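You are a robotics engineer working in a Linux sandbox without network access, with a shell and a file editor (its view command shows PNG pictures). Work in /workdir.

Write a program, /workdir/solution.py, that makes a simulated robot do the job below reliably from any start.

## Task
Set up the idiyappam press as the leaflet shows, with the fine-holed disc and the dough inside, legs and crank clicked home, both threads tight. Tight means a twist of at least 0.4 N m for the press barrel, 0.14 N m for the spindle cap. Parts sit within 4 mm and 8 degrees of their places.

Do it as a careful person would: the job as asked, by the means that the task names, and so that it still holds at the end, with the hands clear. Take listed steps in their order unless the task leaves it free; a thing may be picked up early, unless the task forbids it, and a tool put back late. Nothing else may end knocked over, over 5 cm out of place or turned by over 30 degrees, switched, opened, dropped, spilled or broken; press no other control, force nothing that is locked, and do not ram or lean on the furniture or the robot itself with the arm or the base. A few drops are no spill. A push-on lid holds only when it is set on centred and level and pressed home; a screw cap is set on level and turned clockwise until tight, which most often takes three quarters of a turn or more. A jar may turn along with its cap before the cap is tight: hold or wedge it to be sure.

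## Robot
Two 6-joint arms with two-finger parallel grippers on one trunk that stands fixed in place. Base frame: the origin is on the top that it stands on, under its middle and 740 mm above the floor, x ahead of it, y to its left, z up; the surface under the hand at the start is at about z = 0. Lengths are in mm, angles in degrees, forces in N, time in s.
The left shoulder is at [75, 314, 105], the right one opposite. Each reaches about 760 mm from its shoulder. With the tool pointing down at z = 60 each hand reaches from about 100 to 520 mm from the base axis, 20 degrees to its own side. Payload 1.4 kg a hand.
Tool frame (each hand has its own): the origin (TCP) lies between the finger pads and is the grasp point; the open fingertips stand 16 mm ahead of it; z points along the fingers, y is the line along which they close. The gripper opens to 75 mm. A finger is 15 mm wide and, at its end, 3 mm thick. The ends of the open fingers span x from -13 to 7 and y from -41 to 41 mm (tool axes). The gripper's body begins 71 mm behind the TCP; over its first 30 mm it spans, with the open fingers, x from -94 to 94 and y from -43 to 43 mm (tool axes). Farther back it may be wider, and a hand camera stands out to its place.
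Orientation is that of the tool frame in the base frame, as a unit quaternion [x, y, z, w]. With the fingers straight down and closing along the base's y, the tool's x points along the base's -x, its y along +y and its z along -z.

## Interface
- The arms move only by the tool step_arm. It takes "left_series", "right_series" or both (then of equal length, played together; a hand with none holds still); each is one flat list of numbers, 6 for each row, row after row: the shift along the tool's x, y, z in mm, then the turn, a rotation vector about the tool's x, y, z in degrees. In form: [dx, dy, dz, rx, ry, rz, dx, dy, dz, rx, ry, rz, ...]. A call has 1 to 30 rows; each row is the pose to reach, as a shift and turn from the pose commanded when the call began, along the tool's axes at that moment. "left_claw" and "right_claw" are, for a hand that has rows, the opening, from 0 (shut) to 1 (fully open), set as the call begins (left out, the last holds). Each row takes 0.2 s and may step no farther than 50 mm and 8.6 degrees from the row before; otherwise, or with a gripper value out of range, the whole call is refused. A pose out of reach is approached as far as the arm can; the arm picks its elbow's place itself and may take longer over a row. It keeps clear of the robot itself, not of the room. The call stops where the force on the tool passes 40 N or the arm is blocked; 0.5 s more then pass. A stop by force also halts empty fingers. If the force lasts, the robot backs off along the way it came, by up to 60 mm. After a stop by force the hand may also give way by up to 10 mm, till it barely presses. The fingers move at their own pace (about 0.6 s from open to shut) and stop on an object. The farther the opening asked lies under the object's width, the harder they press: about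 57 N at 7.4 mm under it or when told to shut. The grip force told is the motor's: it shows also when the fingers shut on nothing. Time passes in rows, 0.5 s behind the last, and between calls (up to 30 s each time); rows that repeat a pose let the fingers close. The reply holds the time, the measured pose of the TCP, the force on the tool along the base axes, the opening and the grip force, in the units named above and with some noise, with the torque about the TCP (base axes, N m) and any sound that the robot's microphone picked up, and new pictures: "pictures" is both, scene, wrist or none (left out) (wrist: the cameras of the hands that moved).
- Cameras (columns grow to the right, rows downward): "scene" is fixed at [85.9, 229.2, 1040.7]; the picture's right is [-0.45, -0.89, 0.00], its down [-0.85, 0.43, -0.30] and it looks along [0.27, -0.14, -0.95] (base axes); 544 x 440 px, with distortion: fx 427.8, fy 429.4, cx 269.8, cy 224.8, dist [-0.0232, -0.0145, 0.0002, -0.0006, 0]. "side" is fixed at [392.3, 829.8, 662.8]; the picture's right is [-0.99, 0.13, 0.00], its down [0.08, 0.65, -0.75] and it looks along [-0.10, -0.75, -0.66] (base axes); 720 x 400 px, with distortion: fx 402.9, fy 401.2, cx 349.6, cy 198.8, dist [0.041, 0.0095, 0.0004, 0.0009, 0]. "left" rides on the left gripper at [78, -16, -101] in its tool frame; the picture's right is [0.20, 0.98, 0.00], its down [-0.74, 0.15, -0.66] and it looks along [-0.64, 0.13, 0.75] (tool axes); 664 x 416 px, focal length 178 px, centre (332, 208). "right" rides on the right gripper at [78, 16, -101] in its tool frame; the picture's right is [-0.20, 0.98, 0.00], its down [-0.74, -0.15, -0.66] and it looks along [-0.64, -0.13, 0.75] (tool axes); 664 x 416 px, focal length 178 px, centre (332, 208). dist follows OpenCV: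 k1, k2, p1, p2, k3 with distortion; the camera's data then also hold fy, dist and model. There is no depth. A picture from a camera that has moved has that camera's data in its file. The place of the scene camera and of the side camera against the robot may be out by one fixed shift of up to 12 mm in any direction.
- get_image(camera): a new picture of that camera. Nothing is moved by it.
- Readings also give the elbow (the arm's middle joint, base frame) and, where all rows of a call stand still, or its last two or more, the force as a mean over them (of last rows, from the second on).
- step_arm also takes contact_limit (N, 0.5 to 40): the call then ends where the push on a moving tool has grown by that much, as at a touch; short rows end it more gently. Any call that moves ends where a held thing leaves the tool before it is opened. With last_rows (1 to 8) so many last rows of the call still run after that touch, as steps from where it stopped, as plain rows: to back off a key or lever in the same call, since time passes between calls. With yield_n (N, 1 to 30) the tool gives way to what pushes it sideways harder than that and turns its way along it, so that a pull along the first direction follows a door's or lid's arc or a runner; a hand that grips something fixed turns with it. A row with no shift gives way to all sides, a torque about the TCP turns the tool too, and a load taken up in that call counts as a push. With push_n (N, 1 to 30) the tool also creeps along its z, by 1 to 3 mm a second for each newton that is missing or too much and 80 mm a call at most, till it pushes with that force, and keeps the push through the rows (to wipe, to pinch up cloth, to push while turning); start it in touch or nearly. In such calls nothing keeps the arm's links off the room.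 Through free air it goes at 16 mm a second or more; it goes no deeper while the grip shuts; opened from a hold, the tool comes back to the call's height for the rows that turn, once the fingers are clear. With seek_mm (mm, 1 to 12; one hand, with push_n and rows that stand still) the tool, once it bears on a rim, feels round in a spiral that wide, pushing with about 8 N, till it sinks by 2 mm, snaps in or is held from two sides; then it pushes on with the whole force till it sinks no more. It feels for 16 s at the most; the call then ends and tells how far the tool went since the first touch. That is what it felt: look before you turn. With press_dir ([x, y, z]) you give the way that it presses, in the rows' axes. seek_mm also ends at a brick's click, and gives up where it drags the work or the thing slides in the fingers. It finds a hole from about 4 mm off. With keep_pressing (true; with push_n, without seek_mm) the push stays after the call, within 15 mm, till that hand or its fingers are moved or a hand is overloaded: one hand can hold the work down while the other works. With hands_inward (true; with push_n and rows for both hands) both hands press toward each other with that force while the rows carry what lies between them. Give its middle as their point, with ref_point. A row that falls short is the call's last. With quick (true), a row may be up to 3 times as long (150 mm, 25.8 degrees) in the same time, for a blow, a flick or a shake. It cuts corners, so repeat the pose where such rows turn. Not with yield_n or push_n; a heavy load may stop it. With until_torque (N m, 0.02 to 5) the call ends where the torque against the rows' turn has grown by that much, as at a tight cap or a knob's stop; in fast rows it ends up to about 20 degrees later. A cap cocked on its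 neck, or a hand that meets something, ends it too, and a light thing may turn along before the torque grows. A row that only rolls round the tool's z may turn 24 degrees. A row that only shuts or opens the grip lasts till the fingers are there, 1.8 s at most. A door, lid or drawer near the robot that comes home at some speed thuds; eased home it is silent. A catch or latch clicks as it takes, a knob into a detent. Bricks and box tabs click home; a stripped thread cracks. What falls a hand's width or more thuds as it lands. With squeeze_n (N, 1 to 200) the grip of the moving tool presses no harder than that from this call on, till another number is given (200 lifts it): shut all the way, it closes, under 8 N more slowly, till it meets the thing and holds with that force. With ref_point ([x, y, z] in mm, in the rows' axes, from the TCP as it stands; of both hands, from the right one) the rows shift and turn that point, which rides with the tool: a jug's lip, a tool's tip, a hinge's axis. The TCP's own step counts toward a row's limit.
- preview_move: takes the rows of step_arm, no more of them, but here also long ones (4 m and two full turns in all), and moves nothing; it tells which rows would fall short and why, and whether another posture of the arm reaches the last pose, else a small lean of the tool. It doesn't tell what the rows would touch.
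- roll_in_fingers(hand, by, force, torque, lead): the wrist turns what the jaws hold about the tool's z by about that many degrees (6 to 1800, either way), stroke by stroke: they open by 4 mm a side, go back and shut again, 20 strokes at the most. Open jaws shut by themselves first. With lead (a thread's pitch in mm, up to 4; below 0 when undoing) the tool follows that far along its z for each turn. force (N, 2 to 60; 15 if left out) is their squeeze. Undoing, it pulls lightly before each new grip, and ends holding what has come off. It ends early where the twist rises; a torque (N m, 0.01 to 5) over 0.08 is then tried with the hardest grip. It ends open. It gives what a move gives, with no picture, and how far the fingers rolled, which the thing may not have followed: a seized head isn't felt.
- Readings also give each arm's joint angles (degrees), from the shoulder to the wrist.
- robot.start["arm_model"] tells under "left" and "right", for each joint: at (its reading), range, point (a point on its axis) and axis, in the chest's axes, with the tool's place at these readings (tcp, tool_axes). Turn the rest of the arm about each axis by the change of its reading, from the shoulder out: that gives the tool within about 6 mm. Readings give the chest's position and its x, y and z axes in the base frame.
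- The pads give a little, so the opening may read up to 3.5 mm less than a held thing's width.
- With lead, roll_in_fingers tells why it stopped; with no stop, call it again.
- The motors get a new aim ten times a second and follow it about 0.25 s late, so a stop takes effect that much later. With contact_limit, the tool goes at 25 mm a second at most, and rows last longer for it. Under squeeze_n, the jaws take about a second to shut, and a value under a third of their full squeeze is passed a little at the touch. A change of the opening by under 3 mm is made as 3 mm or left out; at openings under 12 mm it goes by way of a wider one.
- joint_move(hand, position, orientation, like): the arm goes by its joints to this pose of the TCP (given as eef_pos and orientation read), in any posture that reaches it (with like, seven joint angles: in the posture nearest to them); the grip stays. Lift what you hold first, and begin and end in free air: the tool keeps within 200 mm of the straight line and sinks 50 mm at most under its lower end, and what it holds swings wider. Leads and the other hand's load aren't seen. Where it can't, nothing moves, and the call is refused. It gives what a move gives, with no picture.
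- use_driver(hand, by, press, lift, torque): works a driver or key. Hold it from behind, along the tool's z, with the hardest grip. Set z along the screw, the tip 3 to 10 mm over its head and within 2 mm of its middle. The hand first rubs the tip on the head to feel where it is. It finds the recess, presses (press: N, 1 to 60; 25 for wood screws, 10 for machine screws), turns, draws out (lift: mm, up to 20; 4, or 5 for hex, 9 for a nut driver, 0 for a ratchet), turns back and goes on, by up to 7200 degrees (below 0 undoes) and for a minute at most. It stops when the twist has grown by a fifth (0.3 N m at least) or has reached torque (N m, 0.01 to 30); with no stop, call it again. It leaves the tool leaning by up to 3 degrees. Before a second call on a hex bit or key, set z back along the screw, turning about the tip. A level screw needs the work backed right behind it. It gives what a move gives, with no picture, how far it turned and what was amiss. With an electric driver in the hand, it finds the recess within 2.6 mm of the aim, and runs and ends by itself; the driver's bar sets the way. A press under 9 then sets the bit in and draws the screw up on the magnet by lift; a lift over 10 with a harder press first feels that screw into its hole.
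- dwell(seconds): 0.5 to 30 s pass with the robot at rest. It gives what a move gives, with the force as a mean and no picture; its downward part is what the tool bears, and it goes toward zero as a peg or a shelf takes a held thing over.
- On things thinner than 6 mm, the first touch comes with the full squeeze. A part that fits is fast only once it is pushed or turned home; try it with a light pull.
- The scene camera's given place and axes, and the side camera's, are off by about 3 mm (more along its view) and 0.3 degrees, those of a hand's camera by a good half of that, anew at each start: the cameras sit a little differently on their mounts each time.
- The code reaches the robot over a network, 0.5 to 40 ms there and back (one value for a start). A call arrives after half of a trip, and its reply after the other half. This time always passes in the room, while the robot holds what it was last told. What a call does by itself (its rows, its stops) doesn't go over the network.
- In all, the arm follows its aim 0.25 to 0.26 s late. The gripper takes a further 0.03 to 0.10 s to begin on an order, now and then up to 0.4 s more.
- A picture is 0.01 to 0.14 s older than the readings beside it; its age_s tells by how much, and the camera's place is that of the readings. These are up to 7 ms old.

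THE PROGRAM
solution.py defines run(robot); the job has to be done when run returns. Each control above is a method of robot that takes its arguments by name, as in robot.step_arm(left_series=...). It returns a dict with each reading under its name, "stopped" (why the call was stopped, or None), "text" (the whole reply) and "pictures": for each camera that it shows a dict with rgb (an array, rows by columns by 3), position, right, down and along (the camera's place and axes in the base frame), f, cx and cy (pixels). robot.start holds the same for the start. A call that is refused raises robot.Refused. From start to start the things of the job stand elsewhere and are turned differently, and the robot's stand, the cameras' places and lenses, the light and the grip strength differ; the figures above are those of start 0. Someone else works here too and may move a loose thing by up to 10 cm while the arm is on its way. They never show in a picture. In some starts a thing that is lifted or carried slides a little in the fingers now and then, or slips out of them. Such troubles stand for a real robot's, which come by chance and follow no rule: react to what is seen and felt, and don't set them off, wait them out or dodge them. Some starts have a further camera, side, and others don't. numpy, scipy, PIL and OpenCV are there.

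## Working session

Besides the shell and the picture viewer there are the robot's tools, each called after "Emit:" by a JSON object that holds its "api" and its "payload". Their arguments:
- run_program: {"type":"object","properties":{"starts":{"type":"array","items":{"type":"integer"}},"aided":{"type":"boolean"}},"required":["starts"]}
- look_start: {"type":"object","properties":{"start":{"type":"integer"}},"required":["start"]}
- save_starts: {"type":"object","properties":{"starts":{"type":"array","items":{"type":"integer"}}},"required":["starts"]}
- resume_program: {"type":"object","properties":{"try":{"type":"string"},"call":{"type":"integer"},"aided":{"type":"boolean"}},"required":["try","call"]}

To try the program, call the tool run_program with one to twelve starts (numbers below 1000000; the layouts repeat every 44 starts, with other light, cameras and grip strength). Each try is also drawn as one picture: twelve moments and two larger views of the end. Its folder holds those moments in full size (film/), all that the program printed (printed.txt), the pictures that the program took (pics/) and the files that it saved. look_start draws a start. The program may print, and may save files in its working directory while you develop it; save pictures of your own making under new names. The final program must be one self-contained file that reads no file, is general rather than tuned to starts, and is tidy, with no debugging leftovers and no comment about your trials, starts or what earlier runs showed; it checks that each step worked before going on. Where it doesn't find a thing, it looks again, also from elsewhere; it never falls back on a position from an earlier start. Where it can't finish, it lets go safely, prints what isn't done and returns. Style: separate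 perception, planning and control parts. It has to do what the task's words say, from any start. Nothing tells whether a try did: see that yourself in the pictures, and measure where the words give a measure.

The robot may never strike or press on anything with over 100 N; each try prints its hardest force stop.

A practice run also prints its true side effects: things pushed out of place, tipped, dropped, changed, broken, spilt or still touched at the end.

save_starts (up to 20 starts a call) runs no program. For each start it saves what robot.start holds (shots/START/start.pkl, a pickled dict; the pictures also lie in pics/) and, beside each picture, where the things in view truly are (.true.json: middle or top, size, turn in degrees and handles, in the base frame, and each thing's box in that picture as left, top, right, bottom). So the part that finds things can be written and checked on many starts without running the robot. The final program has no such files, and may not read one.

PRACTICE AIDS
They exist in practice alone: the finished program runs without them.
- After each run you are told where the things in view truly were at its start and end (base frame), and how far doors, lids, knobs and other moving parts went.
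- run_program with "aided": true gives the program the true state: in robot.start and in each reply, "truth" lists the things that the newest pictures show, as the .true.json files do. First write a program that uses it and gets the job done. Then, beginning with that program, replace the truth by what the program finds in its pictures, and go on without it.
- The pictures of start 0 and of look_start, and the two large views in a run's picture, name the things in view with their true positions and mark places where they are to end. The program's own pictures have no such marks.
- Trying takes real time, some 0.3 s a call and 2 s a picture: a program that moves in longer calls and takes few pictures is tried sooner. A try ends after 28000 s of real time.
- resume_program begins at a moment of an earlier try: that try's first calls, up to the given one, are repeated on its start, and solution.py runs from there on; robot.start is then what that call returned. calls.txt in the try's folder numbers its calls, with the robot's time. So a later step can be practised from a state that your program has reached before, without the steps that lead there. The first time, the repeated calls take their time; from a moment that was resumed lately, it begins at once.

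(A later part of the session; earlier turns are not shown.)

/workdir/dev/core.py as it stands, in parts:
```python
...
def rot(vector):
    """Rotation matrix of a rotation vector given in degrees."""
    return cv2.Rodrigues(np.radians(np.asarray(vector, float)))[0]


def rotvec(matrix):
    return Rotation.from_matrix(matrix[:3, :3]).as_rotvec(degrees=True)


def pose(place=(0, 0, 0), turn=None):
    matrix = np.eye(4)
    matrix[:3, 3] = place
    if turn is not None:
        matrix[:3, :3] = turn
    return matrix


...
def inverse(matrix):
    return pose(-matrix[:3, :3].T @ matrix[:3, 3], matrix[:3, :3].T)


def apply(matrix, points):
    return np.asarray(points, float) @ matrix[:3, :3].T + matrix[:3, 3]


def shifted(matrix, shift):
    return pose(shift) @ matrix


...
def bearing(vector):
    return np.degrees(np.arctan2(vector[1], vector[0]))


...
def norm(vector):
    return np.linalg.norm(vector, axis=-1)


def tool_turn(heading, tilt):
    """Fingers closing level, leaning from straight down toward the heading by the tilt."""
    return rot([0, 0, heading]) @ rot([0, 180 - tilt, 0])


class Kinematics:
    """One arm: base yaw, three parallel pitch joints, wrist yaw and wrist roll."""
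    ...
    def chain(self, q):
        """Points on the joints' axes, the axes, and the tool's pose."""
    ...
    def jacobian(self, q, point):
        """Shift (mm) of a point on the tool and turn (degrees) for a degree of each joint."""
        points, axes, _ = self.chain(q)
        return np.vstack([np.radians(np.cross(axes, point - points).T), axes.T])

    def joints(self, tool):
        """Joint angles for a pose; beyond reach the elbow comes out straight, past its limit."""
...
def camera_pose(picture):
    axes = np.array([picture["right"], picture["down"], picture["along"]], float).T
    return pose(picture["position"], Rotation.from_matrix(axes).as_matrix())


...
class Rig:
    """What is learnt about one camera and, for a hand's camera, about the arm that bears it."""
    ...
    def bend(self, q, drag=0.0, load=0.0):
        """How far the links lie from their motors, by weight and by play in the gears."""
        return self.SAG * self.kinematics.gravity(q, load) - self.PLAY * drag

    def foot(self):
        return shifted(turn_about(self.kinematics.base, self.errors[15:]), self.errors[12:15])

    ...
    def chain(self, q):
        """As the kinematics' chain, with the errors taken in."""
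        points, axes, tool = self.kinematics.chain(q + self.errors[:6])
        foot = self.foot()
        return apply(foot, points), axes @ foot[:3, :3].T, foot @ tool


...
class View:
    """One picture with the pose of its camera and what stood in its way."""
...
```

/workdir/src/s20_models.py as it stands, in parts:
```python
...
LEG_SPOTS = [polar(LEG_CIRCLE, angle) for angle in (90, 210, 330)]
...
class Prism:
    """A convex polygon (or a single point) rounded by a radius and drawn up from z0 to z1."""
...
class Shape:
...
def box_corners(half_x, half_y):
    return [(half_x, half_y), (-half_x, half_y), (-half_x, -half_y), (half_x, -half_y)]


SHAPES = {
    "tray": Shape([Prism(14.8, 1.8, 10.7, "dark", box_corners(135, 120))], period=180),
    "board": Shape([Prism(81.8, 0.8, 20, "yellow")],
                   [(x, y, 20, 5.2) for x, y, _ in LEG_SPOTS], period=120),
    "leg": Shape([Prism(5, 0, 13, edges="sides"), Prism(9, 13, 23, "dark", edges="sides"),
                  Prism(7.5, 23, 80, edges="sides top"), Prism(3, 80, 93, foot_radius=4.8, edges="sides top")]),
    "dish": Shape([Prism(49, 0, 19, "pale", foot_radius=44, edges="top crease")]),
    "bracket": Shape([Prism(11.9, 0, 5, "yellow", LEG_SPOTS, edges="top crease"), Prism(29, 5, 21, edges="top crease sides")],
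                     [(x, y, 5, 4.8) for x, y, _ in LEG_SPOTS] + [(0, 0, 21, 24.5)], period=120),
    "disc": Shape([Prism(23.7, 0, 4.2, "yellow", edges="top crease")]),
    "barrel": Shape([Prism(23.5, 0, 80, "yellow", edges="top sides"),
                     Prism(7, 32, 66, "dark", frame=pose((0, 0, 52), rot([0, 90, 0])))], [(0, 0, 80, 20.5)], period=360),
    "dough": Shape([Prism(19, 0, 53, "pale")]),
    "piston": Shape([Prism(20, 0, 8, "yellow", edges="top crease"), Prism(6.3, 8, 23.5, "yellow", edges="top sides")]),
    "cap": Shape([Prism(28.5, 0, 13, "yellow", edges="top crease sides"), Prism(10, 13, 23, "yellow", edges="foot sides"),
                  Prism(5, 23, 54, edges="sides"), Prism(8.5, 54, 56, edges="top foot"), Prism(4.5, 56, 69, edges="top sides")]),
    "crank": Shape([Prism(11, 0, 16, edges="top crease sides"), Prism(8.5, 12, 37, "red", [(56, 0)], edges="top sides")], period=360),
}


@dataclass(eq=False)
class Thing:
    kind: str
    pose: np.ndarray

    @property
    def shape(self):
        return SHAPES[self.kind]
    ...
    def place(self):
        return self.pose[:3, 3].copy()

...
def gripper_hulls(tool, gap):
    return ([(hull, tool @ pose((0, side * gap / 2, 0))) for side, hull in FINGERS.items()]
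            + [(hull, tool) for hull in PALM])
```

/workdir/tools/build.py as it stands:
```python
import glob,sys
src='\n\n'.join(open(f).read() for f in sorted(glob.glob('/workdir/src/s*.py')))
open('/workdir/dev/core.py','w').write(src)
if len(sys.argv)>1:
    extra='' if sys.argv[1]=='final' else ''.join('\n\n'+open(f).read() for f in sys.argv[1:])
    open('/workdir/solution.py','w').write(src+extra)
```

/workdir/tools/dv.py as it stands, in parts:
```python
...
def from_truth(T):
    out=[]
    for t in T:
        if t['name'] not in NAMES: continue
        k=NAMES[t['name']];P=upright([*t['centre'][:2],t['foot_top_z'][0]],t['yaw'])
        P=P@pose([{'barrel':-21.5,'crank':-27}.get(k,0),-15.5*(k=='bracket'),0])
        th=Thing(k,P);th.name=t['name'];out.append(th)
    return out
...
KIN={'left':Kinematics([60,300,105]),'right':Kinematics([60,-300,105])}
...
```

```bash
cd /workdir && export OMP_NUM_THREADS=1 && python - <<'E'
s=open('src/s20_models.py').read()
a=s.index('SHAPES = {');b=s.index('@dataclass(eq=False)')
s=s[:a]+'''SHAPES = {
    "tray": Shape([Prism(14.8, 1.8, 10.7, "dark", box_corners(135, 120))], period=180),
    "board": Shape([Prism(81.8, 0.8, 20, "yellow")],
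                   [(x, y, 20, 5.2) for x, y, _ in LEG_SPOTS], period=120),
    "leg": Shape([Prism(5, 0, 13, edges=""), Prism(9, 13, 23, "dark", edges="sides"),
                  Prism(6.95, 23, 82.5, edges="sides top"),
                  Prism(3, 82.5, 93, foot_radius=4.8, edges="top")]),
    "dish": Shape([Prism(49.3, 0, 18.8, "pale", foot_radius=44, edges="top crease")]),
    "bracket": Shape([Prism(12, 0, 4.5, "yellow", LEG_SPOTS, edges="top crease"),
                      Prism(29, 4.5, 21, edges="top crease sides")],
                     [(x, y, 4.5, 4.8) for x, y, _ in LEG_SPOTS] + [(0, 0, 21, 26)], period=120),
    "disc": Shape([Prism(23.85, 0, 4, "yellow", edges="top crease")]),
    "barrel": Shape([Prism(24, 0, 78.7, "yellow", edges="top sides"),
                     Prism(7.3, 32, 65.5, "dark", frame=pose((0, 0, 52), rot([0, 90, 0])),
                           edges="top sides")], [(0, 0, 79.2, 20.7)], period=360),
    "dough": Shape([Prism(19.1, 3.5, 51, "pale")]),
    "piston": Shape([Prism(20, 0, 8.5, "yellow", edges="top crease"),
                     Prism(6.3, 8.5, 23.2, "yellow", edges="top sides")]),
    "cap": Shape([Prism(29, 0, 14, "yellow", edges="top crease"),
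                  Prism(10.6, 16, 24, "yellow", edges="foot sides"), Prism(5, 24, 54, edges="sides"),
                  Prism(8, 54, 57.5, edges="top foot"), Prism(4.2, 57.5, 69, edges="top sides")]),
    "crank": Shape([Prism(10.5, 0, 16, edges="top crease sides"),
                    Prism(9.15, 12, 36, "red", [(56, 0)], edges="top sides")], period=360),
}


'''+s[b:]
open('src/s20_models.py','w').write(s)
E
cat > src/s50_control.py <<'E'
# ======================================================================================
# Control
# ======================================================================================

class Stopped(Exception):
    """A move ended before its last row."""


class Arm:
    """One arm: the aim given to its motors, their readings, and the true pose of its tool."""

    OPENING = 75.0
    STIFFNESS = np.radians([80.0, 80.0, 80.0, 10.0, 10.0, 10.0])    # N m for each degree of lag
    SLIDING_LAG = np.array([0.2, 0.55, 0.4, 0.3, 0.3, 0.3])         # degrees lost to friction

    def __init__(self, body, name):
        self.body, self.name = body, name
        self.sign = 1 if name == "right" else -1
        self.kinematics = Kinematics((60, -300 * self.sign, 105))
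        start = body.robot.start
        self.read(start)
        self.aim = self.joints.copy()
        self.rig = Rig(inverse(self.kinematics.tool(self.joints)) @ camera_pose(start["pictures"][name]),
                       self.kinematics)
        self.held, self.grip, self.load = None, None, 0.0

    def read(self, reply):
        """Takes in a reply; the joint angles are sharpened by the reading of the tool's pose."""
        def value(key):
            return np.array(reply[f"{self.name}_{key}"], float)

        angles = value("joint angles")[[0, 1, 3, 4, 5, 6]] - (0, 0, 90, 0, 90, 0)
        angles *= (self.sign, 1, 1, 1, self.sign, self.sign)
        tool = self.kinematics.tool(angles)
        miss = np.r_[value("eef_pos") - tool[:3, 3],
                     rotvec(Rotation.from_quat(value("orientation")).as_matrix() @ tool[:3, :3].T)]
        weight = np.repeat([0.4, 0.8], 3)
        rows = self.kinematics.jacobian(angles, tool[:3, 3]) * weight[:, None]
        self.joints = angles + np.linalg.solve(rows.T @ rows + np.eye(6), rows.T @ (miss * weight))
        self.gap, self.force, self.torque = float(value("finger_gap")), value("contact_force"), value("torque")

    def links(self):
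        """Joint angles as the links stand, before the rig's constant errors."""
        return self.joints + self.rig.bend(self.joints, np.tanh((self.aim - self.joints) / 0.15), self.load)

    @property
    def tool(self):
        return self.rig.chain(self.links())[2]

    def motors(self, tool):
        """Motor angles that bring the tool to a true pose."""
        q = self.kinematics.joints(inverse(self.rig.foot()) @ tool) - self.rig.errors[:6]
        return q - self.rig.bend(q, 0.0, self.load)

    def rows(self, aims):
        back = inverse(self.kinematics.tool(self.aim))
        steps = [back @ self.kinematics.tool(q) for q in aims]
        return [float(x) for step in steps for x in (*step[:3, 3], *rotvec(step))]

    def play(self, aims, gap=None, **options):
        """Sends the motors through a list of aims."""
        if gap is not None:
            options[f"{self.name}_claw"] = float(np.clip(gap / self.OPENING, 0, 1))
        for first in range(0, len(aims), 30):
            part = aims[first:first + 30]
            options[f"{self.name}_series"] = self.rows(part)
            self.aim = np.array(part[-1])
            reply = self.body.call("step_arm", **options)
            if reply["stopped"]:
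                self.aim = self.joints.copy()
                raise Stopped(reply["stopped"])
        return reply

    def anchor(self):
        """In free air, makes the robot's aim and the one kept here the same."""
        tool = self.kinematics.tool(self.aim)
        self.body.call("joint_move", hand=self.name, position=tool[:3, 3].tolist(),
                       orientation=Rotation.from_matrix(tool[:3, :3]).as_quat().tolist())

    def between(self, start, end, speed):
        """Aims from one to another, straight in the joints, no farther apart than speed (mm)."""
        tools = [self.kinematics.tool(start + (end - start) * share) for share in np.linspace(0, 1, 9)]
        steps = [inverse(a) @ b for a, b in zip(tools, tools[1:])]
        count = 8 * max(max(norm(step[:3, 3]) / speed, norm(rotvec(step)) / min(speed / 4, 7.5))
                        for step in steps)
        count = max(int(np.ceil(count)), 1)
        return [start + (end - start) * (i + 1) / count for i in range(count)]

    def follow(self, corners, speed=35.0, rest=1, **options):
        """Moves through a list of motor angles."""
        aims = [self.aim]
        for corner in corners:
            aims += self.between(aims[-1], corner, speed)
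        return self.play(aims[1:] + aims[-1:] * rest, **options)

    def lag_for(self, q, point, force=(0, 0, 0), torque=(0, 0, 0)):
        """By how much the aim must lead the motors to exert a force at a point, and a torque."""
        points, axes, _ = self.rig.chain(q)
        return ((np.cross(axes, point - points) @ force) / 1000 + axes @ torque) / self.STIFFNESS

    def view(self):
        picture = self.body.robot.get_image(camera=self.name)["pictures"][self.name]
        view = View(picture, self.rig, self.links())
        view.own_hulls = gripper_hulls(np.eye(4), self.gap)
        return view


class Body:
    """The robot: both arms and the fixed cameras."""

    def __init__(self, robot):
        self.robot = robot
        self.arms = {name: Arm(self, name) for name in ("left", "right")}

    def call(self, control, **arguments):
        reply = getattr(self.robot, control)(**arguments)
        for arm in self.arms.values():
            arm.read(reply)
        return reply
E
python tools/build.py
cat > dev/lab.py <<'E'
"""experiment helpers (aided)"""
import sys; sys.path.insert(0,'/workdir/tools')
from dv import *
CAL={0:{'right':[-0.65,.01,-.27,2.45,-1.97,-2.3,-2.38,.3,.54,-.18,-.11,-.04,8.69,-.43,-3.26,-.26,-.66,0],'left':[-.05,.14,-.12,-3.44,-1.17,-1.39,-.85,.76,4.94,.06,-.1,-.08,-14.47,-1.16,.67,-.11,-.71,0]}}
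def say(*a):
    with open('out.txt','a') as f: print(*[np.round(x,2) if isinstance(x,(float,np.ndarray)) else x for x in a],file=f)
class Lab(Body):
    def __init__(s,robot,start=0):
        Body.__init__(s,robot);s.log=[];s.n=0
        for h,a in s.arms.items(): a.rig.errors[:]=CAL[start][h]
        s.L,s.R=s.arms['left'],s.arms['right']
    def call(s,control,**kw):
        r=Body.call(s,control,**kw);s.n+=1
        s.log.append((control,{k:v for k,v in kw.items() if 'series' not in k},{k:v for k,v in r.items() if k!='pictures'},{h:(a.aim.copy(),a.joints.copy()) for h,a in s.arms.items()}))
        ex=[l for l in r['text'].split('\n') if not l.startswith(('left_','right_','chest','clock')) and 'joints allow' not in l]
        if ex or r['stopped']: say('   >',s.n,r['stopped'],ex)
        return r
    def save(s): pickle.dump(s.log,open('log.pkl','wb'))
    def park(s,a): a.follow([a.motors(pose([250,-420*a.sign,200],tool_turn(-32*a.sign,20)))])
    def begin(s):
        for a in s.arms.values():
            a.aim=a.motors(shifted(a.tool,(0,0,15)));a.anchor();s.park(a)
    def truth(s,cam='scene'):
        s.n+=1;return s.robot.get_image(camera=cam)['truth']
def heading(a,p): return bearing(np.array(p)-a.kinematics.base)
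E
cat > solution.py <<'E'
import sys; sys.path.insert(0,'/workdir/dev')
from lab import *
def run(robot):
    b=Lab(robot);b.begin();a=b.R
    for p,tilt,dh in (([200,-400,0],5,0),([380,-400,0],30,0),([380,-400,0],30,50)):
        R=tool_turn(heading(a,p)+dh,tilt);p=np.array(p,float)
        T=lambda z,d=(0,0,0):pose(p+[0,0,z]+d,R)
        a.follow([a.motors(T(150)),a.motors(T(40))],gap=0,rest=3)
        say('tilt',tilt,dh)
        try:
          for z in (30,24,20,17,14,11,8,4,0,-4,-8,-12,-16,-20,-25):
            a.follow([a.motors(T(z))],rest=2)
            say(z,a.tool[:3,3]-p,a.aim-a.joints,a.force,a.torque)
            if a.force[2]>28: break
          for d in ((0,5,0),(0,10,0),(0,15,0),(0,0,0),(0,-10,0),(0,-15,0),(0,0,0)):
            a.follow([a.motors(T(z,np.array(d)))],rest=2)
            say(d,a.tool[:3,3]-p,a.aim-a.joints,a.force,a.torque)
        except Stopped: pass
        a.follow([a.motors(T(150))]);a.anchor()
    b.save()
E
python - <<'E'
import sys; sys.path.insert(0,'/workdir/tools')
from dv import *
class R: pass
for s in range(20):
    r=R();r.start=pickle.load(open(f'shots/{s}/start.pkl','rb'));b=Body(r)
    print(s,*[(a.kinematics.tool(a.joints)[:3,3]-r.start[h+'_eef_pos'],a.rig.mount[:3,3]) for h,a in b.arms.items()])
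E
```

```text
0 (array([-0.04, -0.01, -0.04]), array([  78.53,  -15.27, -102.12])) (array([ 0.03,  0.01, -0.04]), array([ 77.98,  16.6 , -99.55]))
1 (array([ 0.02,  0.03, -0.03]), array([  77.05,  -15.58, -102.  ])) (array([-0.02, -0.02, -0.01]), array([ 77.05,  16.07, -99.41]))
2 (array([-0.02,  0.  ,  0.05]), array([  76.82,  -16.36, -102.4 ])) (array([-0.  ,  0.04,  0.01]), array([ 77.18,  15.67, -99.53]))
3 (array([0.1 , 0.02, 0.  ]), array([  78.54,  -15.89, -102.3 ])) (array([-0.03,  0.02, -0.03]), array([ 78.05,  16.45, -99.35]))
4 (array([-0.01,  0.01, -0.01]), array([  78.37,  -15.46, -102.14])) (array([-0.07,  0.01, -0.07]), array([ 77.86,  16.5 , -99.56]))
5 (array([ 0.01, -0.03, -0.05]), array([  78.06,  -15.53, -101.98])) (array([ 0.03,  0.04, -0.03]), array([ 77.81,  16.47, -99.86]))
6 (array([ 0.02,  0.03, -0.06]), array([  77.36,  -15.18, -102.41])) (array([-0.  , -0.05, -0.02]), array([ 77.21,  16.5 , -99.14]))
7 (array([-0.  ,  0.  , -0.04]), array([  77.24,  -16.92, -102.04])) (array([ 0.09, -0.05, -0.03]), array([ 77.5 ,  15.49, -99.58]))
8 (array([ 0.01, -0.02, -0.04]), array([  76.92,  -16.57, -101.82])) (array([0.01, 0.01, 0.02]), array([ 77.35,  15.86, -99.9 ]))
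9 (array([-0.01, -0.01, -0.04]), array([  77.93,  -15.39, -102.21])) (array([-0.01, -0.01, -0.02]), array([ 77.56,  16.6 , -99.51]))
10 (array([-0.11,  0.06,  0.05]), array([  78.32,  -15.57, -101.97])) (array([-0.02,  0.02,  0.04]), array([ 77.74,  16.45, -99.9 ]))
11 (array([-0.01, -0.07,  0.03]), array([  76.68,  -16.42, -102.18])) (array([-0.  ,  0.01, -0.05]), array([ 77.24,  15.62, -99.21]))
12 (array([ 0.05, -0.03,  0.02]), array([  76.92,  -16.75, -101.76])) (array([-0.04,  0.  ,  0.07]), array([ 77.54,  15.78, -99.81]))
13 (array([0.04, 0.01, 0.01]), array([  78.32,  -15.69, -102.12])) (array([0.04, 0.05, 0.05]), array([ 77.77,  16.32, -99.66]))
14 (array([ 0.06, -0.05,  0.01]), array([  77.96,  -15.59, -102.4 ])) (array([-0.  ,  0.02, -0.06]), array([ 77.62,  16.63, -99.26]))
15 (array([-0.09, -0.02, -0.01]), array([  77.21,  -16.68, -101.95])) (array([-0.  ,  0.  , -0.06]), array([ 77.63,  15.8 , -99.82]))
16 (array([-0.03, -0.02, -0.07]), array([  77.2 ,  -16.97, -102.08])) (array([ 0.03, -0.  ,  0.06]), array([ 77.44,  15.47, -99.42]))
17 (array([ 0.01, -0.02,  0.01]), array([  76.75,  -16.82, -102.3 ])) (array([-0.04,  0.05,  0.04]), array([ 77.41,  15.53, -99.44]))
18 (array([-0.01, -0.01,  0.07]), array([  76.93,  -15.63, -102.27])) (array([ 0.08, -0.01,  0.  ]), array([ 77.12,  16.07, -99.76]))
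19 (array([ 0.03,  0.03, -0.  ]), array([  78.86,  -16.24, -102.49])) (array([-0.05,  0.06, -0.01]), array([ 78.18,  16.37, -99.05]))
```

Emit:
{"api": "run_program", "payload": {"starts": [0], "aided": true}}

```text
start 0: the program ran to its end; ended at 90 s after 78 calls; force stops 0; side effects: none; picture: runs/007_start0/film.png
truly, at the start (base frame, mm): round press board middle [360.0, 74.0, 10.0], turned -86.0 degrees; noodle dish middle [302.0, 459.0, 14.0], turned -96.0 degrees; three-cornered bracket middle [291.0, 306.0, 15.0], turned -96.0 degrees; fine-holed disc middle [254.0, -168.0, 16.0], turned -98.0 degrees; rice dough roll middle [355.0, -92.0, 31.0], turned -98.0 degrees; brass piston middle [339.0, -169.0, 16.0], turned -98.0 degrees; press leg middle [441.0, 464.0, 54.0], turned -96.0 degrees; press leg middle [435.0, 410.0, 54.0], turned -96.0 degrees; press leg middle [430.0, 355.0, 54.0], turned -96.0 degrees; press barrel middle [436.0, -128.0, 44.0], turned -98.0 degrees; spindle cap middle [420.0, -241.0, 39.0], turned -98.0 degrees; press crank middle [325.0, -275.0, 23.0], turned -98.0 degrees; dark tray middle [340.0, -199.0, 7.0], turned -98.0 degrees; slotted disc middle [243.0, -247.0, 16.0], turned -98.0 degrees; dark tray middle [333.0, 370.0, 10.0], turned -96.0 degrees; star-holed disc middle [264.0, -88.0, 16.0], turned -98.0 degrees
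truly, at the end (base frame, mm): round press board middle [360.0, 74.0, 10.0], turned -86.0 degrees; noodle dish middle [302.0, 459.0, 14.0], turned -96.0 degrees; three-cornered bracket middle [291.0, 306.0, 15.0], turned -96.0 degrees; fine-holed disc middle [254.0, -168.0, 16.0], turned -98.0 degrees; rice dough roll middle [355.0, -92.0, 31.0], turned -98.0 degrees; brass piston middle [339.0, -169.0, 16.0], turned -98.0 degrees; press leg middle [441.0, 464.0, 54.0], turned -96.0 degrees; press leg middle [435.0, 410.0, 54.0], turned -96.0 degrees; press leg middle [430.0, 355.0, 54.0], turned -96.0 degrees; press barrel middle [436.0, -128.0, 44.0], turned -98.0 degrees; spindle cap middle [420.0, -241.0, 39.0], turned -98.0 degrees; press crank middle [325.0, -275.0, 23.0], turned -98.0 degrees; dark tray middle [333.0, 370.0, 10.0], turned -96.0 degrees; slotted disc middle [243.0, -247.0, 16.0], turned -98.0 degrees; dark tray middle [340.0, -199.0, 7.0], turned -98.0 degrees; star-holed disc middle [264.0, -88.0, 16.0], turned -98.0 degrees
```

```bash
cd /workdir && cat runs/007_start0/out.txt; ls runs/007_start0; head -5 runs/007_start0/calls.txt
```

```text
tilt 5 0
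   > 6 None ["right hand out of reach, approached as far as the arm can: row 1 (row 1: the arm would meet the robot's body; short by 4.0 mm and 0.0 degrees)"]
30 [ 1.18  0.86 36.88] [-0.2   0.67  1.16 -1.63  0.17  0.19] [ 1.7 -0.1  2.2] [0.03 0.05 0.04]
   > 7 None ["right hand out of reach, approached as far as the arm can: row 1 (row 1: the arm would meet the robot's body; short by 6.0 mm and 0.0 degrees)"]
24 [ 1.49  0.74 36.78] [-0.21  1.22  2.21 -3.14  0.19  0.18] [-0.7  0.   1.1] [0.04 0.07 0.01]
   > 8 None ["right hand out of reach, approached as far as the arm can: row 1 (row 1: the arm would meet the robot's body; short by 4.0 mm and 0.0 degrees)"]
20 [ 1.49  0.75 36.72] [-0.22  1.6   2.9  -4.22  0.19  0.17] [-0.2  0.2  1.6] [0.05 0.06 0.03]
   > 9 None ["right hand out of reach, approached as far as the arm can: row 1 (row 1: the arm would meet the robot's body; short by 3.0 mm and 0.0 degrees)"]
17 [ 1.44  0.76 36.7 ] [-0.22  1.89  3.42 -5.06  0.18  0.17] [-0.5  0.   2.1] [-0.03  0.02  0.06]
   > 10 None ["right hand out of reach, approached as far as the arm can: row 2 (row 2: the arm would meet the robot's body; short by 3.0 mm and 0.0 degrees)"]
14 [ 1.32  0.88 36.56] [-0.23  2.23  3.88 -5.87  0.18  0.17] [-0.7  0.6  1.3] [0.02 0.07 0.02]
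   > 11 None ["right hand out of reach, approached as far as the arm can: row 1 (row 1: the arm would meet the robot's body; short by 3.0 mm and 0.0 degrees)"]
11 [ 1.32  0.88 36.56] [-0.23  2.57  4.39 -6.71  0.18  0.16] [-1.   0.6  1.8] [0.03 0.07 0.05]
   > 12 None ["right hand out of reach, approached as far as the arm can: row 3 (row 3: the arm would meet the robot's body; short by 3.0 mm and 0.0 degrees)"]
8 [ 1.25  0.88 36.55] [-0.23  2.92  4.88 -7.56  0.17  0.16] [ 0.8 -0.4  1.3] [0.06 0.05 0.03]
   > 13 None ["right hand out of reach, approached as far as the arm can: row 1 (row 1: the arm would meet the robot's body; short by 4.0 mm and 0.0 degrees)"]
4 [ 1.24  0.89 36.49] [-0.23  3.39  5.52 -8.68  0.17  0.16] [0.1 0.4 2.1] [0.03 0.02 0.04]
   > 14 None ["right hand out of reach, approached as far as the arm can: row 1 (row 1: the arm would meet the robot's body; short by 4.0 mm and 0.0 degrees)"]
0 [ 1.24  0.96 36.48] [-0.25  3.91  6.15 -9.84  0.18  0.15] [-0.4  0.7  1.8] [0.05 0.07 0.01]
   > 15 None ["right hand out of reach, approached as far as the arm can: row 1 (row 1: the arm would meet the robot's body; short by 4.0 mm and 0.0 degrees)"]
-4 [ 1.24  0.97 36.48] [ -0.25   4.44   6.78 -11.     0.18   0.15] [0.2 0.5 2.5] [0.03 0.05 0.02]
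   > 16 None ["right hand out of reach, approached as far as the arm can: row 1 (row 1: the arm would meet the robot's body; short by 4.0 mm and 0.0 degrees)"]
-8 [ 1.16  0.97 36.41] [ -0.25   5.     7.38 -12.17   0.17   0.15] [-0.3  0.2  1.8] [0.03 0.05 0.03]
   > 17 None ["right hand out of reach, approached as far as the arm can: row 1 (row 1: the arm would meet the robot's body; short by 4.0 mm and 0.0 degrees)"]
-12 [ 1.16  0.98 36.41] [ -0.25   5.58   7.98 -13.36   0.17   0.14] [-0.2  0.1  2.1] [0.05 0.01 0.  ]
   > 18 None ["right hand out of reach, approached as far as the arm can: row 1 (row 1: the arm would meet the robot's body; short by 4.0 mm and 0.0 degrees)"]
-16 [ 1.16  0.98 36.41] [ -0.25   6.2    8.57 -14.56   0.17   0.14] [0.  0.  0.3] [0.03 0.04 0.03]
   > 19 None ["right hand out of reach, approached as far as the arm can: row 1 (row 1: the arm would meet the robot's body; short by 4.0 mm and 0.0 degrees)"]
-20 [ 0.93  0.83 36.33] [ -0.22   6.83   9.13 -15.78   0.14   0.16] [ 0.1 -0.1  1.3] [0.02 0.04 0.04]
   > 20 None ["right hand out of reach, approached as far as the arm can: row 1 (row 1: the arm would meet the robot's body; short by 5.0 mm and 0.0 degrees)"]
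-25 [ 0.93  0.83 36.33] [ -0.22   7.67   9.83 -17.32   0.14   0.15] [-0.5  0.2  1.5] [ 0.03  0.05 -0.01]
   > 21 None ["right hand out of reach, approached as far as the arm can: row 1 (row 1: the arm would meet the robot's body; short by 5.0 mm and 0.0 degrees)"]
(0, 5, 0) [ 0.49  0.25 36.33] [  0.97   6.95  10.42 -17.17   0.23   1.35] [-0.1  0.3  0.7] [0.   0.03 0.04]
   > 22 None ["right hand out of reach, approached as far as the arm can: row 1 (row 1: the arm would meet the robot's body; short by 5.0 mm and 0.0 degrees)"]
(0, 10, 0) [ 0.45  0.28 36.25] [  2.2    6.2   10.99 -17.03   0.31   2.57] [ 0.9 -1.3  1.6] [0.02 0.04 0.  ]
   > 23 None ["right hand out of reach, approached as far as the arm can: row 1 (row 1: the arm would meet the robot's body; short by 5.0 mm and 0.0 degrees)"]
(0, 15, 0) [ 0.38  0.29 36.24] [  3.48   5.51  11.52 -16.87   0.4    3.84] [-0.2  0.1  1.6] [0.04 0.04 0.03]
(0, 0, 0) [ -4.16 -11.13  32.02] [  3.09   5.47  10.29 -16.51   0.14   3.02] [-1.1  2.4 -1.2] [-0.03  0.02 -0.01]
(0, -10, 0) [ -3.19 -21.9   31.89] [  2.95   5.25  10.33 -16.15   0.16   2.8 ] [-0.3  1.8 -0.3] [ 0.    0.05 -0.03]
(0, -15, 0) [ -3.27 -26.64  31.88] [  2.78   5.12  10.35 -16.16   0.1    2.68] [-2.2  2.1 -0.3] [0.02 0.04 0.03]
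(0, 0, 0) [  1.84 -17.14  33.78] [  3.45   4.48  11.55 -15.91   0.37   3.45] [ 2.2 -2.3  0.5] [-0.02 -0.02  0.02]
   > 28 None ['right hand out of reach, approached as far as the arm can: row 6 (row 6: joint 4 at its end (1 is at the shoulder); short by 10.0 mm and 0.0 degrees)']
tilt 30 0
30 [-0.06 -1.01 34.51] [ 0.13  0.64  0.32 -0.59  0.1   0.13] [ 0.2 -1.2  2.5] [0.06 0.03 0.02]
24 [ 0.81 -1.33 28.76] [ 0.13  0.42  0.64 -0.78  0.1   0.13] [0.7 0.2 2.8] [0.04 0.09 0.02]
20 [ 1.24 -1.45 24.32] [ 0.13  0.3   0.66 -0.68  0.1   0.13] [ 0.  -1.6  2.3] [-0.01  0.01  0.01]
17 [ 0.65 -1.17 21.58] [ 0.12  0.47  0.57 -0.78  0.1   0.13] [0.  0.4 2.8] [0.01 0.08 0.05]
14 [ 1.22 -1.52 18.87] [ 0.14  0.42  0.66 -0.75  0.1   0.13] [ 0.4 -0.1  2.3] [-0.01  0.04 -0.01]
11 [ 1.16 -1.15 17.68] [ 0.11  0.73  0.79 -1.12  0.11  0.12] [-0.2 -0.4  4.9] [ 0.08  0.08 -0.01]
8 [ 1.2  -1.16 17.46] [ 0.11  1.05  1.21 -1.89  0.11  0.12] [-1.1 -0.9  7. ] [0.09 0.19 0.04]
4 [ 1.08 -1.16 17.15] [ 0.11  1.56  1.65 -2.83  0.11  0.12] [-1.3 -0.8 10.7] [0.09 0.19 0.1 ]
0 [ 1.15 -1.33 16.98] [ 0.11  2.2   1.92 -3.51  0.08  0.13] [-3.1  0.6 14.2] [0.18 0.23 0.01]
-4 [ 1.04 -1.33 16.67] [ 0.12  2.86  2.16 -4.22  0.09  0.13] [-5.2  1.7 16.9] [0.16 0.27 0.02]
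-8 [ 0.79 -1.2  16.11] [ 0.12  3.54  2.32 -4.88  0.1   0.13] [-6.8  1.9 20.7] [0.2  0.32 0.03]
-12 [ 0.72 -1.22 15.69] [ 0.13  4.23  2.49 -5.53  0.11  0.12] [-10.    3.6  24.2] [0.18 0.38 0.03]
-16 [-0.12 -1.16 13.35] [ 0.15  4.66  2.55 -6.11  0.1   0.13] [-10.6   2.8  25.2] [0.18 0.35 0.01]
-20 [-0.29 -1.06 11.85] [ 0.14  5.06  2.87 -6.95  0.1   0.13] [-11.5   3.6  29.1] [0.27 0.37 0.  ]
(0, 5, 0) [-0.42 -0.45 12.01] [ 0.44  5.08  2.78 -6.52 -0.42  0.8 ] [-13.7   2.9  28.9] [0.19 0.41 0.09]
(0, 10, 0) [-0.25  0.19 12.23] [ 0.53  4.97  2.86 -6.25 -1.58  1.15] [-13.1   1.9  27.4] [0.19 0.36 0.09]
(0, 15, 0) [-0.09  0.9  12.01] [ 0.71  4.81  2.86 -5.86 -2.56  1.57] [-12.4   0.9  27.2] [0.2  0.36 0.13]
(0, 0, 0) [-0.48 -0.81 11.82] [-0.25  5.6   2.02 -5.89 -1.03 -0.11] [-17.    6.2  28.8] [ 0.07  0.18 -0.01]
(0, -10, 0) [-0.61 -2.38 11.99] [-0.27  5.82  1.94 -6.56  1.26 -0.93] [-17.    9.3  29.3] [ 0.12  0.17 -0.05]
(0, -15, 0) [-0.56 -2.93 11.88] [-0.41  5.81  1.98 -6.98  2.3  -1.35] [-16.    7.3  28.9] [ 0.11  0.18 -0.05]
(0, 0, 0) [-0.22 -1.02 12.09] [ 0.42  5.08  2.9  -6.99  0.75  0.33] [-12.1   3.4  29.3] [0.18 0.37 0.03]
tilt 30 50
30 [ 1.05 -0.81 33.94] [-0.1   0.47  0.37 -0.3  -0.4  -0.15] [0.5 1.  1.1] [ 0.    0.08 -0.03]
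24 [ 1.38 -1.07 28.42] [-0.07  0.5   0.44 -0.34 -0.36 -0.16] [-0.7 -0.4  2.1] [-0.02  0.03 -0.06]
20 [ 0.75 -1.3  24.7 ] [-0.03  0.59  0.42 -0.49 -0.36 -0.13] [ 0.5 -0.6  1.6] [ 0.01  0.09 -0.03]
17 [ 1.82 -1.42 21.72] [-0.07  0.48  0.54 -0.38 -0.39 -0.15] [0.3 0.4 2.4] [ 0.01  0.08 -0.06]
14 [ 1.87 -0.71 17.72] [-0.12  0.39  0.39 -0.18 -0.34 -0.17] [ 0.4 -0.3  2.3] [-0.01  0.1   0.  ]
11 [ 1.9  -0.6  17.51] [-0.14  0.69  0.75 -0.83 -0.34 -0.18] [ 0.5 -1.   5.7] [-0.04  0.15 -0.05]
8 [ 1.88 -0.59 17.35] [-0.14  0.99  1.14 -1.54 -0.34 -0.18] [-0.7 -0.9  6.8] [0.   0.17 0.  ]
4 [ 1.8  -0.81 17.25] [-0.02  1.47  1.53 -2.33 -0.06 -0.16] [-0.4 -1.1  9.8] [0.05 0.18 0.  ]
0 [ 1.73 -0.72 16.93] [ 0.1   1.93  1.86 -3.08  0.26 -0.18] [-0.8 -1.7 13. ] [0.02 0.19 0.07]
-4 [ 1.58 -0.82 16.62] [ 0.24  2.52  2.05 -3.66  0.58 -0.27] [-2.7 -1.2 15.9] [0.05 0.22 0.08]
-8 [ 1.47 -0.87 16.39] [ 0.38  3.07  2.33 -4.39  0.85 -0.23] [-4.2 -0.5 18.3] [0.06 0.26 0.06]
-12 [ 1.45 -0.82 16.08] [ 0.39  3.71  2.51 -4.99  0.85 -0.29] [-5.4 -1.  19.9] [0.1  0.26 0.12]
-16 [ 1.41 -0.9  15.79] [ 0.47  4.33  2.71 -5.62  0.98 -0.38] [-6.4 -0.8 23.2] [0.11 0.29 0.08]
-20 [ 1.2  -0.95 15.36] [ 0.56  4.96  2.87 -6.25  1.09 -0.49] [-7.5  0.  25.7] [0.15 0.32 0.08]
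-25 [ 0.53 -0.65 12.19] [ 0.66  5.27  3.04 -6.95  1.27 -0.59] [-10.3   0.2  28.2] [0.15 0.27 0.11]
(0, 5, 0) [ 0.44 -0.04 11.93] [ 1.42  5.21  3.03 -6.6   1.32 -0.81] [-10.8  -2.8  27.3] [0.19 0.29 0.07]
(0, 10, 0) [ 0.54  0.61 11.99] [ 1.65  5.23  3.18 -6.51  0.39 -0.64] [-11.   -3.9  27.3] [0.21 0.23 0.09]
(0, 15, 0) [ 0.24  1.2  11.88] [ 1.69  5.46  3.04 -6.18 -0.81 -0.42] [-12.   -3.4  28.8] [0.23 0.28 0.13]
(0, 0, 0) [ 0.29 -0.42 11.73] [ 0.68  5.73  2.22 -5.75  1.14 -2.07] [-13.9   1.4  25.9] [ 0.1   0.13 -0.03]
(0, -10, 0) [ 0.27 -2.38 11.54] [ 0.46  5.58  1.95 -5.9   3.16 -2.66] [-13.9   3.4  26.6] [ 0.11  0.09 -0.06]
(0, -15, 0) [ 0.24 -2.89 11.6 ] [ 0.39  5.27  2.13 -6.46  4.42 -2.8 ] [-12.1   3.1  25.8] [ 0.15  0.02 -0.05]
(0, 0, 0) [ 0.58 -1.24 12.46] [ 1.4   4.88  3.41 -7.26  2.46 -1.25] [-11.   -2.6  27.4] [0.22 0.25 0.05]
calls.txt
film
film.png
log.pkl
out.txt
pics
printed.txt
solution.py
1 0.8 s joint_move
2 2.5 s step_arm
3 3.3 s joint_move
4 5.7 s step_arm
5 8.2 s step_arm
```

```bash
cd /workdir && export OMP_NUM_THREADS=1 && cat > tmp/k2.py <<'E'
import sys; sys.path.insert(0,'/workdir/tools')
from dv import *
log=pickle.load(open('runs/007_start0/log.pkl','rb'))[30:]
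K=KIN['right'];A=[];B=[]
for c,kw,rep,st in log:
    aim,q=st['right'];T=K.tool(q);J=K.jacobian(q,T[:3,3]);w=np.r_[rep['right_contact_force'],rep['right_torque']]
    if w[2]<4: continue
    tau=np.degrees(J[:3].T)/1000@w[:3]+J[3:].T@w[3:]
    A.append(aim-q);B.append(tau);print(aim-q,tau)
A,B=np.array(A),np.array(B)
for j in range(6):
    X=np.c_[np.radians(A[:,j]),np.ones(len(A))];c=np.linalg.lstsq(X,B[:,j],rcond=None)[0]
    print('  J',j+1,c,'res %.3f'%np.std(B[:,j]-X@c))
E
python tmp/k2.py
```

```text
[ 0.11  0.73  0.79 -1.12  0.11  0.12] [-0.16 -1.45 -1.41 -0.33  0.05  0.01]
[ 0.11  1.05  1.21 -1.89  0.11  0.12] [-0.36 -1.95 -1.71 -0.26  0.17 -0.08]
[ 0.11  1.56  1.65 -2.83  0.11  0.12] [-0.29 -3.1  -2.79 -0.55  0.14 -0.13]
[ 0.11  2.2   1.92 -3.51  0.08  0.13] [-0.12 -3.97 -3.08 -0.34  0.01  0.01]
[ 0.12  2.86  2.16 -4.22  0.09  0.13] [ 0.03 -4.59 -3.09 -0.04 -0.03  0.  ]
[ 0.12  3.54  2.32 -4.88  0.1   0.13] [-0.06 -5.6  -3.67  0.    0.01 -0.01]
[ 0.13  4.23  2.49 -5.53  0.11  0.12] [ 0.15 -6.35 -3.48  0.5  -0.06 -0.01]
[ 0.15  4.66  2.55 -6.11  0.1   0.13] [-0.19 -6.62 -3.64  0.47  0.11 -0.03]
[ 0.14  5.06  2.87 -6.95  0.1   0.13] [-0.03 -7.68 -4.38  0.4  -0.03  0.04]
[ 0.44  5.08  2.78 -6.52 -0.42  0.8 ] [-0.38 -7.43 -3.67  0.82  0.28 -0.17]
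[ 0.53  4.97  2.86 -6.25 -1.58  1.15] [-0.62 -7.08 -3.56  0.7   0.48 -0.22]
[ 0.71  4.81  2.86 -5.86 -2.56  1.57] [-0.82 -7.09 -3.82  0.49  0.65 -0.31]
[-0.25  5.6   2.02 -5.89 -1.03 -0.11] [ 0.21 -7.28 -2.47  1.44  0.05 -0.02]
[-0.27  5.82  1.94 -6.56  1.26 -0.93] [ 1.11 -7.35 -2.21  1.71 -0.66  0.24]
[-0.41  5.81  1.98 -6.98  2.3  -1.35] [ 0.57 -7.36 -2.58  1.46 -0.48  0.19]
[ 0.42  5.08  2.9  -6.99  0.75  0.33] [-0.13 -7.73 -4.29  0.47  0.05 -0.03]
[-0.14  0.69  0.75 -0.83 -0.34 -0.18] [-0.32 -1.75 -1.79 -0.4   0.06  0.  ]
[-0.14  0.99  1.14 -1.54 -0.34 -0.18] [-0.36 -1.96 -1.66 -0.16  0.04  0.01]
[-0.02  1.47  1.53 -2.33 -0.06 -0.16] [-0.39 -2.91 -2.61 -0.39 -0.08  0.01]
[ 0.1   1.93  1.86 -3.08  0.26 -0.18] [-0.56 -3.9  -3.47 -0.55 -0.07 -0.07]
[ 0.24  2.52  2.05 -3.66  0.58 -0.27] [-0.58 -4.6  -3.57 -0.23 -0.17 -0.  ]
[ 0.38  3.07  2.33 -4.39  0.85 -0.23] [-0.54 -5.17 -3.63  0.06 -0.27  0.09]
[ 0.39  3.71  2.51 -4.99  0.85 -0.29] [-0.76 -5.57 -3.77  0.17 -0.23  0.06]
[ 0.47  4.33  2.71 -5.62  0.98 -0.38] [-0.84 -6.49 -4.33  0.22 -0.31  0.13]
[ 0.56  4.96  2.87 -6.25  1.09 -0.49] [-0.7  -7.1  -4.53  0.41 -0.49  0.2 ]
[ 0.66  5.27  3.04 -6.95  1.27 -0.59] [-0.89 -7.65 -4.26  0.86 -0.49  0.24]
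[ 1.42  5.21  3.03 -6.6   1.32 -0.81] [-1.93 -7.39 -4.29  0.71  0.02  0.18]
[ 1.65  5.23  3.18 -6.51  0.39 -0.64] [-2.28 -7.47 -4.46  0.55  0.23  0.1 ]
[ 1.69  5.46  3.04 -6.18 -0.81 -0.42] [-2.17 -7.77 -4.49  0.71  0.24  0.09]
[ 0.68  5.73  2.22 -5.75  1.14 -2.07] [-1.02 -6.72 -2.47  1.65 -0.37  0.42]
[ 0.46  5.58  1.95 -5.9   3.16 -2.66] [-0.44 -6.88 -2.29  1.89 -0.85  0.56]
[ 0.39  5.27  2.13 -6.46  4.42 -2.8 ] [-0.35 -6.82 -2.64  1.59 -1.03  0.53]
[ 1.4   4.88  3.41 -7.26  2.46 -1.25] [-1.93 -7.43 -4.19  0.83 -0.12  0.25]
  J 1 [-74.46  -0.03] res 0.260
  J 2 [-66.38  -1.22] res 0.437
  J 3 [-71.29  -0.45] res 0.379
  J 4 [-15.74  -0.94] res 0.461
  J 5 [-13.55   0.03] res 0.166
  J 6 [-11.37   0.  ] res 0.050
```

```bash
cd /workdir && export OMP_NUM_THREADS=1 && python - <<'E'
s=open('src/s50_control.py').read()
s=s.replace('''            if reply["stopped"]:
                self.aim = self.joints.copy()
                raise Stopped(reply["stopped"])''','''            if reply["stopped"] or "out of reach" in reply["text"]:
                self.aim = self.joints.copy()
                raise Stopped(reply["stopped"] or "out of reach")''')
s=s.replace('''    def lag_for(''','''    def approach(self, tool, point=(0, 0, 0), speed=12.0, **options):
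        """A short move to a true pose that allows for friction; a point of the tool is exact.

        The wrist joints jerk when they start, so small errors of theirs are left to the arm.
        """
        change = self.motors(tool) - self.motors(self.tool)
        jacobian = self.kinematics.jacobian(self.joints, apply(self.kinematics.tool(self.joints), point))[:3]
        left = change[3:] * (abs(change[3:]) < 0.6)
        change += np.r_[np.linalg.solve(jacobian[:, :3], jacobian[:, 3:] @ left), -left]
        way = np.sign(change) * (norm(jacobian.T) * abs(change) > 0.3)
        way[3:] = np.sign(change[3:])
        lag = self.aim - self.joints
        lead = np.where(way * lag > self.SLIDING_LAG / 2, lag, way * self.SLIDING_LAG)
        lead = lead.clip(-2 * self.SLIDING_LAG, 2 * self.SLIDING_LAG)
        play = self.rig.PLAY * (np.tanh(lead / 0.15) - np.tanh(lag / 0.15))
        return self.follow([np.where(way != 0, self.joints + change + lead + play, self.aim)], speed, **options)

    def exert(self, tool, point, force=(0, 0, 0), torque=(0, 0, 0), speed=12.0, **options):
        """Aims at a true pose with a lead that presses there with a force at a point and a torque."""
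        q = self.motors(tool)
        return self.follow([q + self.lag_for(q, apply(tool, point), force, torque)], speed, **options)

    def lag_for(''')
open('src/s50_control.py','w').write(s)
E
python tools/build.py
cat >> dev/lab.py <<'E'
def find(T,name): return [t for t in from_truth(T) if name in t.name]
def tstate(b,name,cam='scene'):
    say('  truth',name,[(t['centre'],t['yaw'],t['tilt'],t['foot_top_z']) for t in b.truth(cam) if name in t['name']])
def come(a,T,point=(0,0,0),drops=(30,14,7,3,0),log=True):
    for i,d in enumerate(drops):
        G=shifted(T,(0,0,d))
        if i==0: a.follow([a.motors(G)])
        else: a.approach(G,point)
        if log: say('  come',d,apply(a.tool,point)-apply(G,point),rotvec(a.tool[:3,:3]@G[:3,:3].T),a.aim-a.joints)
def claw(a,gap,n=4,**kw):
    a.play([a.aim]*n,gap=gap,**kw);say('  claw',gap,a.gap)
def rise(a,dz,speed=15):
    T=a.tool;a.follow([a.motors(shifted(T,(0,0,dz*k/3))) for k in (1,2,3)],speed)
E
cat > solution.py <<'E'
import sys; sys.path.insert(0,'/workdir/dev')
from lab import *
def run(robot):
    b=Lab(robot);b.begin();a=b.L
    T=b.truth();legs=sorted(find(T,'leg'),key=lambda t:t.place[1]);board=find(T,'board')[0]
    holes=[apply(board.pose,p+[0,0,7]) for p in LEG_SPOTS]
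    for leg,hole in zip(legs,[holes[2],holes[0],holes[1]]):
        say('LEG',b.n)
        G=pose(leg.place+[0,0,68],tool_turn(heading(a,leg.place),20))
        a.follow([a.motors(shifted(G,(0,0,110))),a.motors(shifted(G,(0,0,70)))],gap=40)
        come(a,G,drops=(45,20,8,0));claw(a,0)
        grip=inverse(a.tool)@leg.pose;tip=grip[:3,3]
        rise(a,110);say(a.force)
        P=pose(hole,rot([0,0,heading(a,hole)-heading(a,leg.place)])@leg.pose[:3,:3])@inverse(grip)
        a.follow([a.motors(shifted(P,(0,0,110))),a.motors(shifted(P,(0,0,70)))])
        come(a,shifted(P,(0,0,15)),tip,drops=(30,14,7,3,0));tstate(b,'leg');say('hole',hole)
        for d in (12,9,6):
            a.approach(shifted(P,(0,0,d)),tip);say(d,apply(a.tool,tip)-hole,a.force)
        for F in (4,8,12,16,20,24,28,32,4):
            z=apply(a.tool,tip)[2]-hole[2]
            a.exert(shifted(P,(0,0,max(z-1,0))),tip,(0,0,-F),rest=2);say('F',F,apply(a.tool,tip)-hole,rotvec(a.tool[:3,:3]@P[:3,:3].T),a.force)
        a.exert(a.tool,tip);claw(a,40);rise(a,100);tstate(b,'leg');tstate(b,'board')
    b.park(a);b.save()
E
```

```text
(no output)
```

Emit:
{"api": "run_program", "payload": {"starts": [0], "aided": true}}

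```text
start 0: the program ran to its end; ended at 131 s after 99 calls; force stops 0; side effects: none; picture: runs/008_start0/film.png
truly, at the start (base frame, mm): round press board middle [360.0, 74.0, 10.0], turned -86.0 degrees; noodle dish middle [302.0, 459.0, 14.0], turned -96.0 degrees; three-cornered bracket middle [291.0, 306.0, 15.0], turned -96.0 degrees; fine-holed disc middle [254.0, -168.0, 16.0], turned -98.0 degrees; rice dough roll middle [355.0, -92.0, 31.0], turned -98.0 degrees; brass piston middle [339.0, -169.0, 16.0], turned -98.0 degrees; press leg middle [441.0, 464.0, 54.0], turned -96.0 degrees; press leg middle [435.0, 410.0, 54.0], turned -96.0 degrees; press leg middle [430.0, 355.0, 54.0], turned -96.0 degrees; press barrel middle [436.0, -128.0, 44.0], turned -98.0 degrees; spindle cap middle [420.0, -241.0, 39.0], turned -98.0 degrees; press crank middle [325.0, -275.0, 23.0], turned -98.0 degrees; dark tray middle [340.0, -199.0, 7.0], turned -98.0 degrees; slotted disc middle [243.0, -247.0, 16.0], turned -98.0 degrees; dark tray middle [333.0, 370.0, 10.0], turned -96.0 degrees; star-holed disc middle [264.0, -88.0, 16.0], turned -98.0 degrees
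truly, at the end (base frame, mm): round press board middle [359.0, 75.0, 10.0], turned -87.0 degrees; noodle dish middle [302.0, 459.0, 14.0], turned -96.0 degrees; three-cornered bracket middle [291.0, 306.0, 15.0], turned -96.0 degrees; fine-holed disc middle [254.0, -168.0, 16.0], turned -98.0 degrees; rice dough roll middle [355.0, -92.0, 31.0], turned -98.0 degrees; brass piston middle [339.0, -169.0, 16.0], turned -98.0 degrees; press leg middle [325.0, 127.0, 54.0], turned -152.0 degrees; press leg middle [421.0, 79.0, 54.0], turned -144.0 degrees; press leg middle [331.0, 20.0, 54.0], turned -150.0 degrees; press barrel middle [436.0, -128.0, 44.0], turned -98.0 degrees; spindle cap middle [420.0, -241.0, 39.0], turned -98.0 degrees; press crank middle [325.0, -275.0, 23.0], turned -98.0 degrees; dark tray middle [333.0, 370.0, 10.0], turned -96.0 degrees; slotted disc middle [243.0, -247.0, 16.0], turned -98.0 degrees; dark tray middle [340.0, -199.0, 7.0], turned -98.0 degrees; star-holed disc middle [264.0, -88.0, 16.0], turned -98.0 degrees
```

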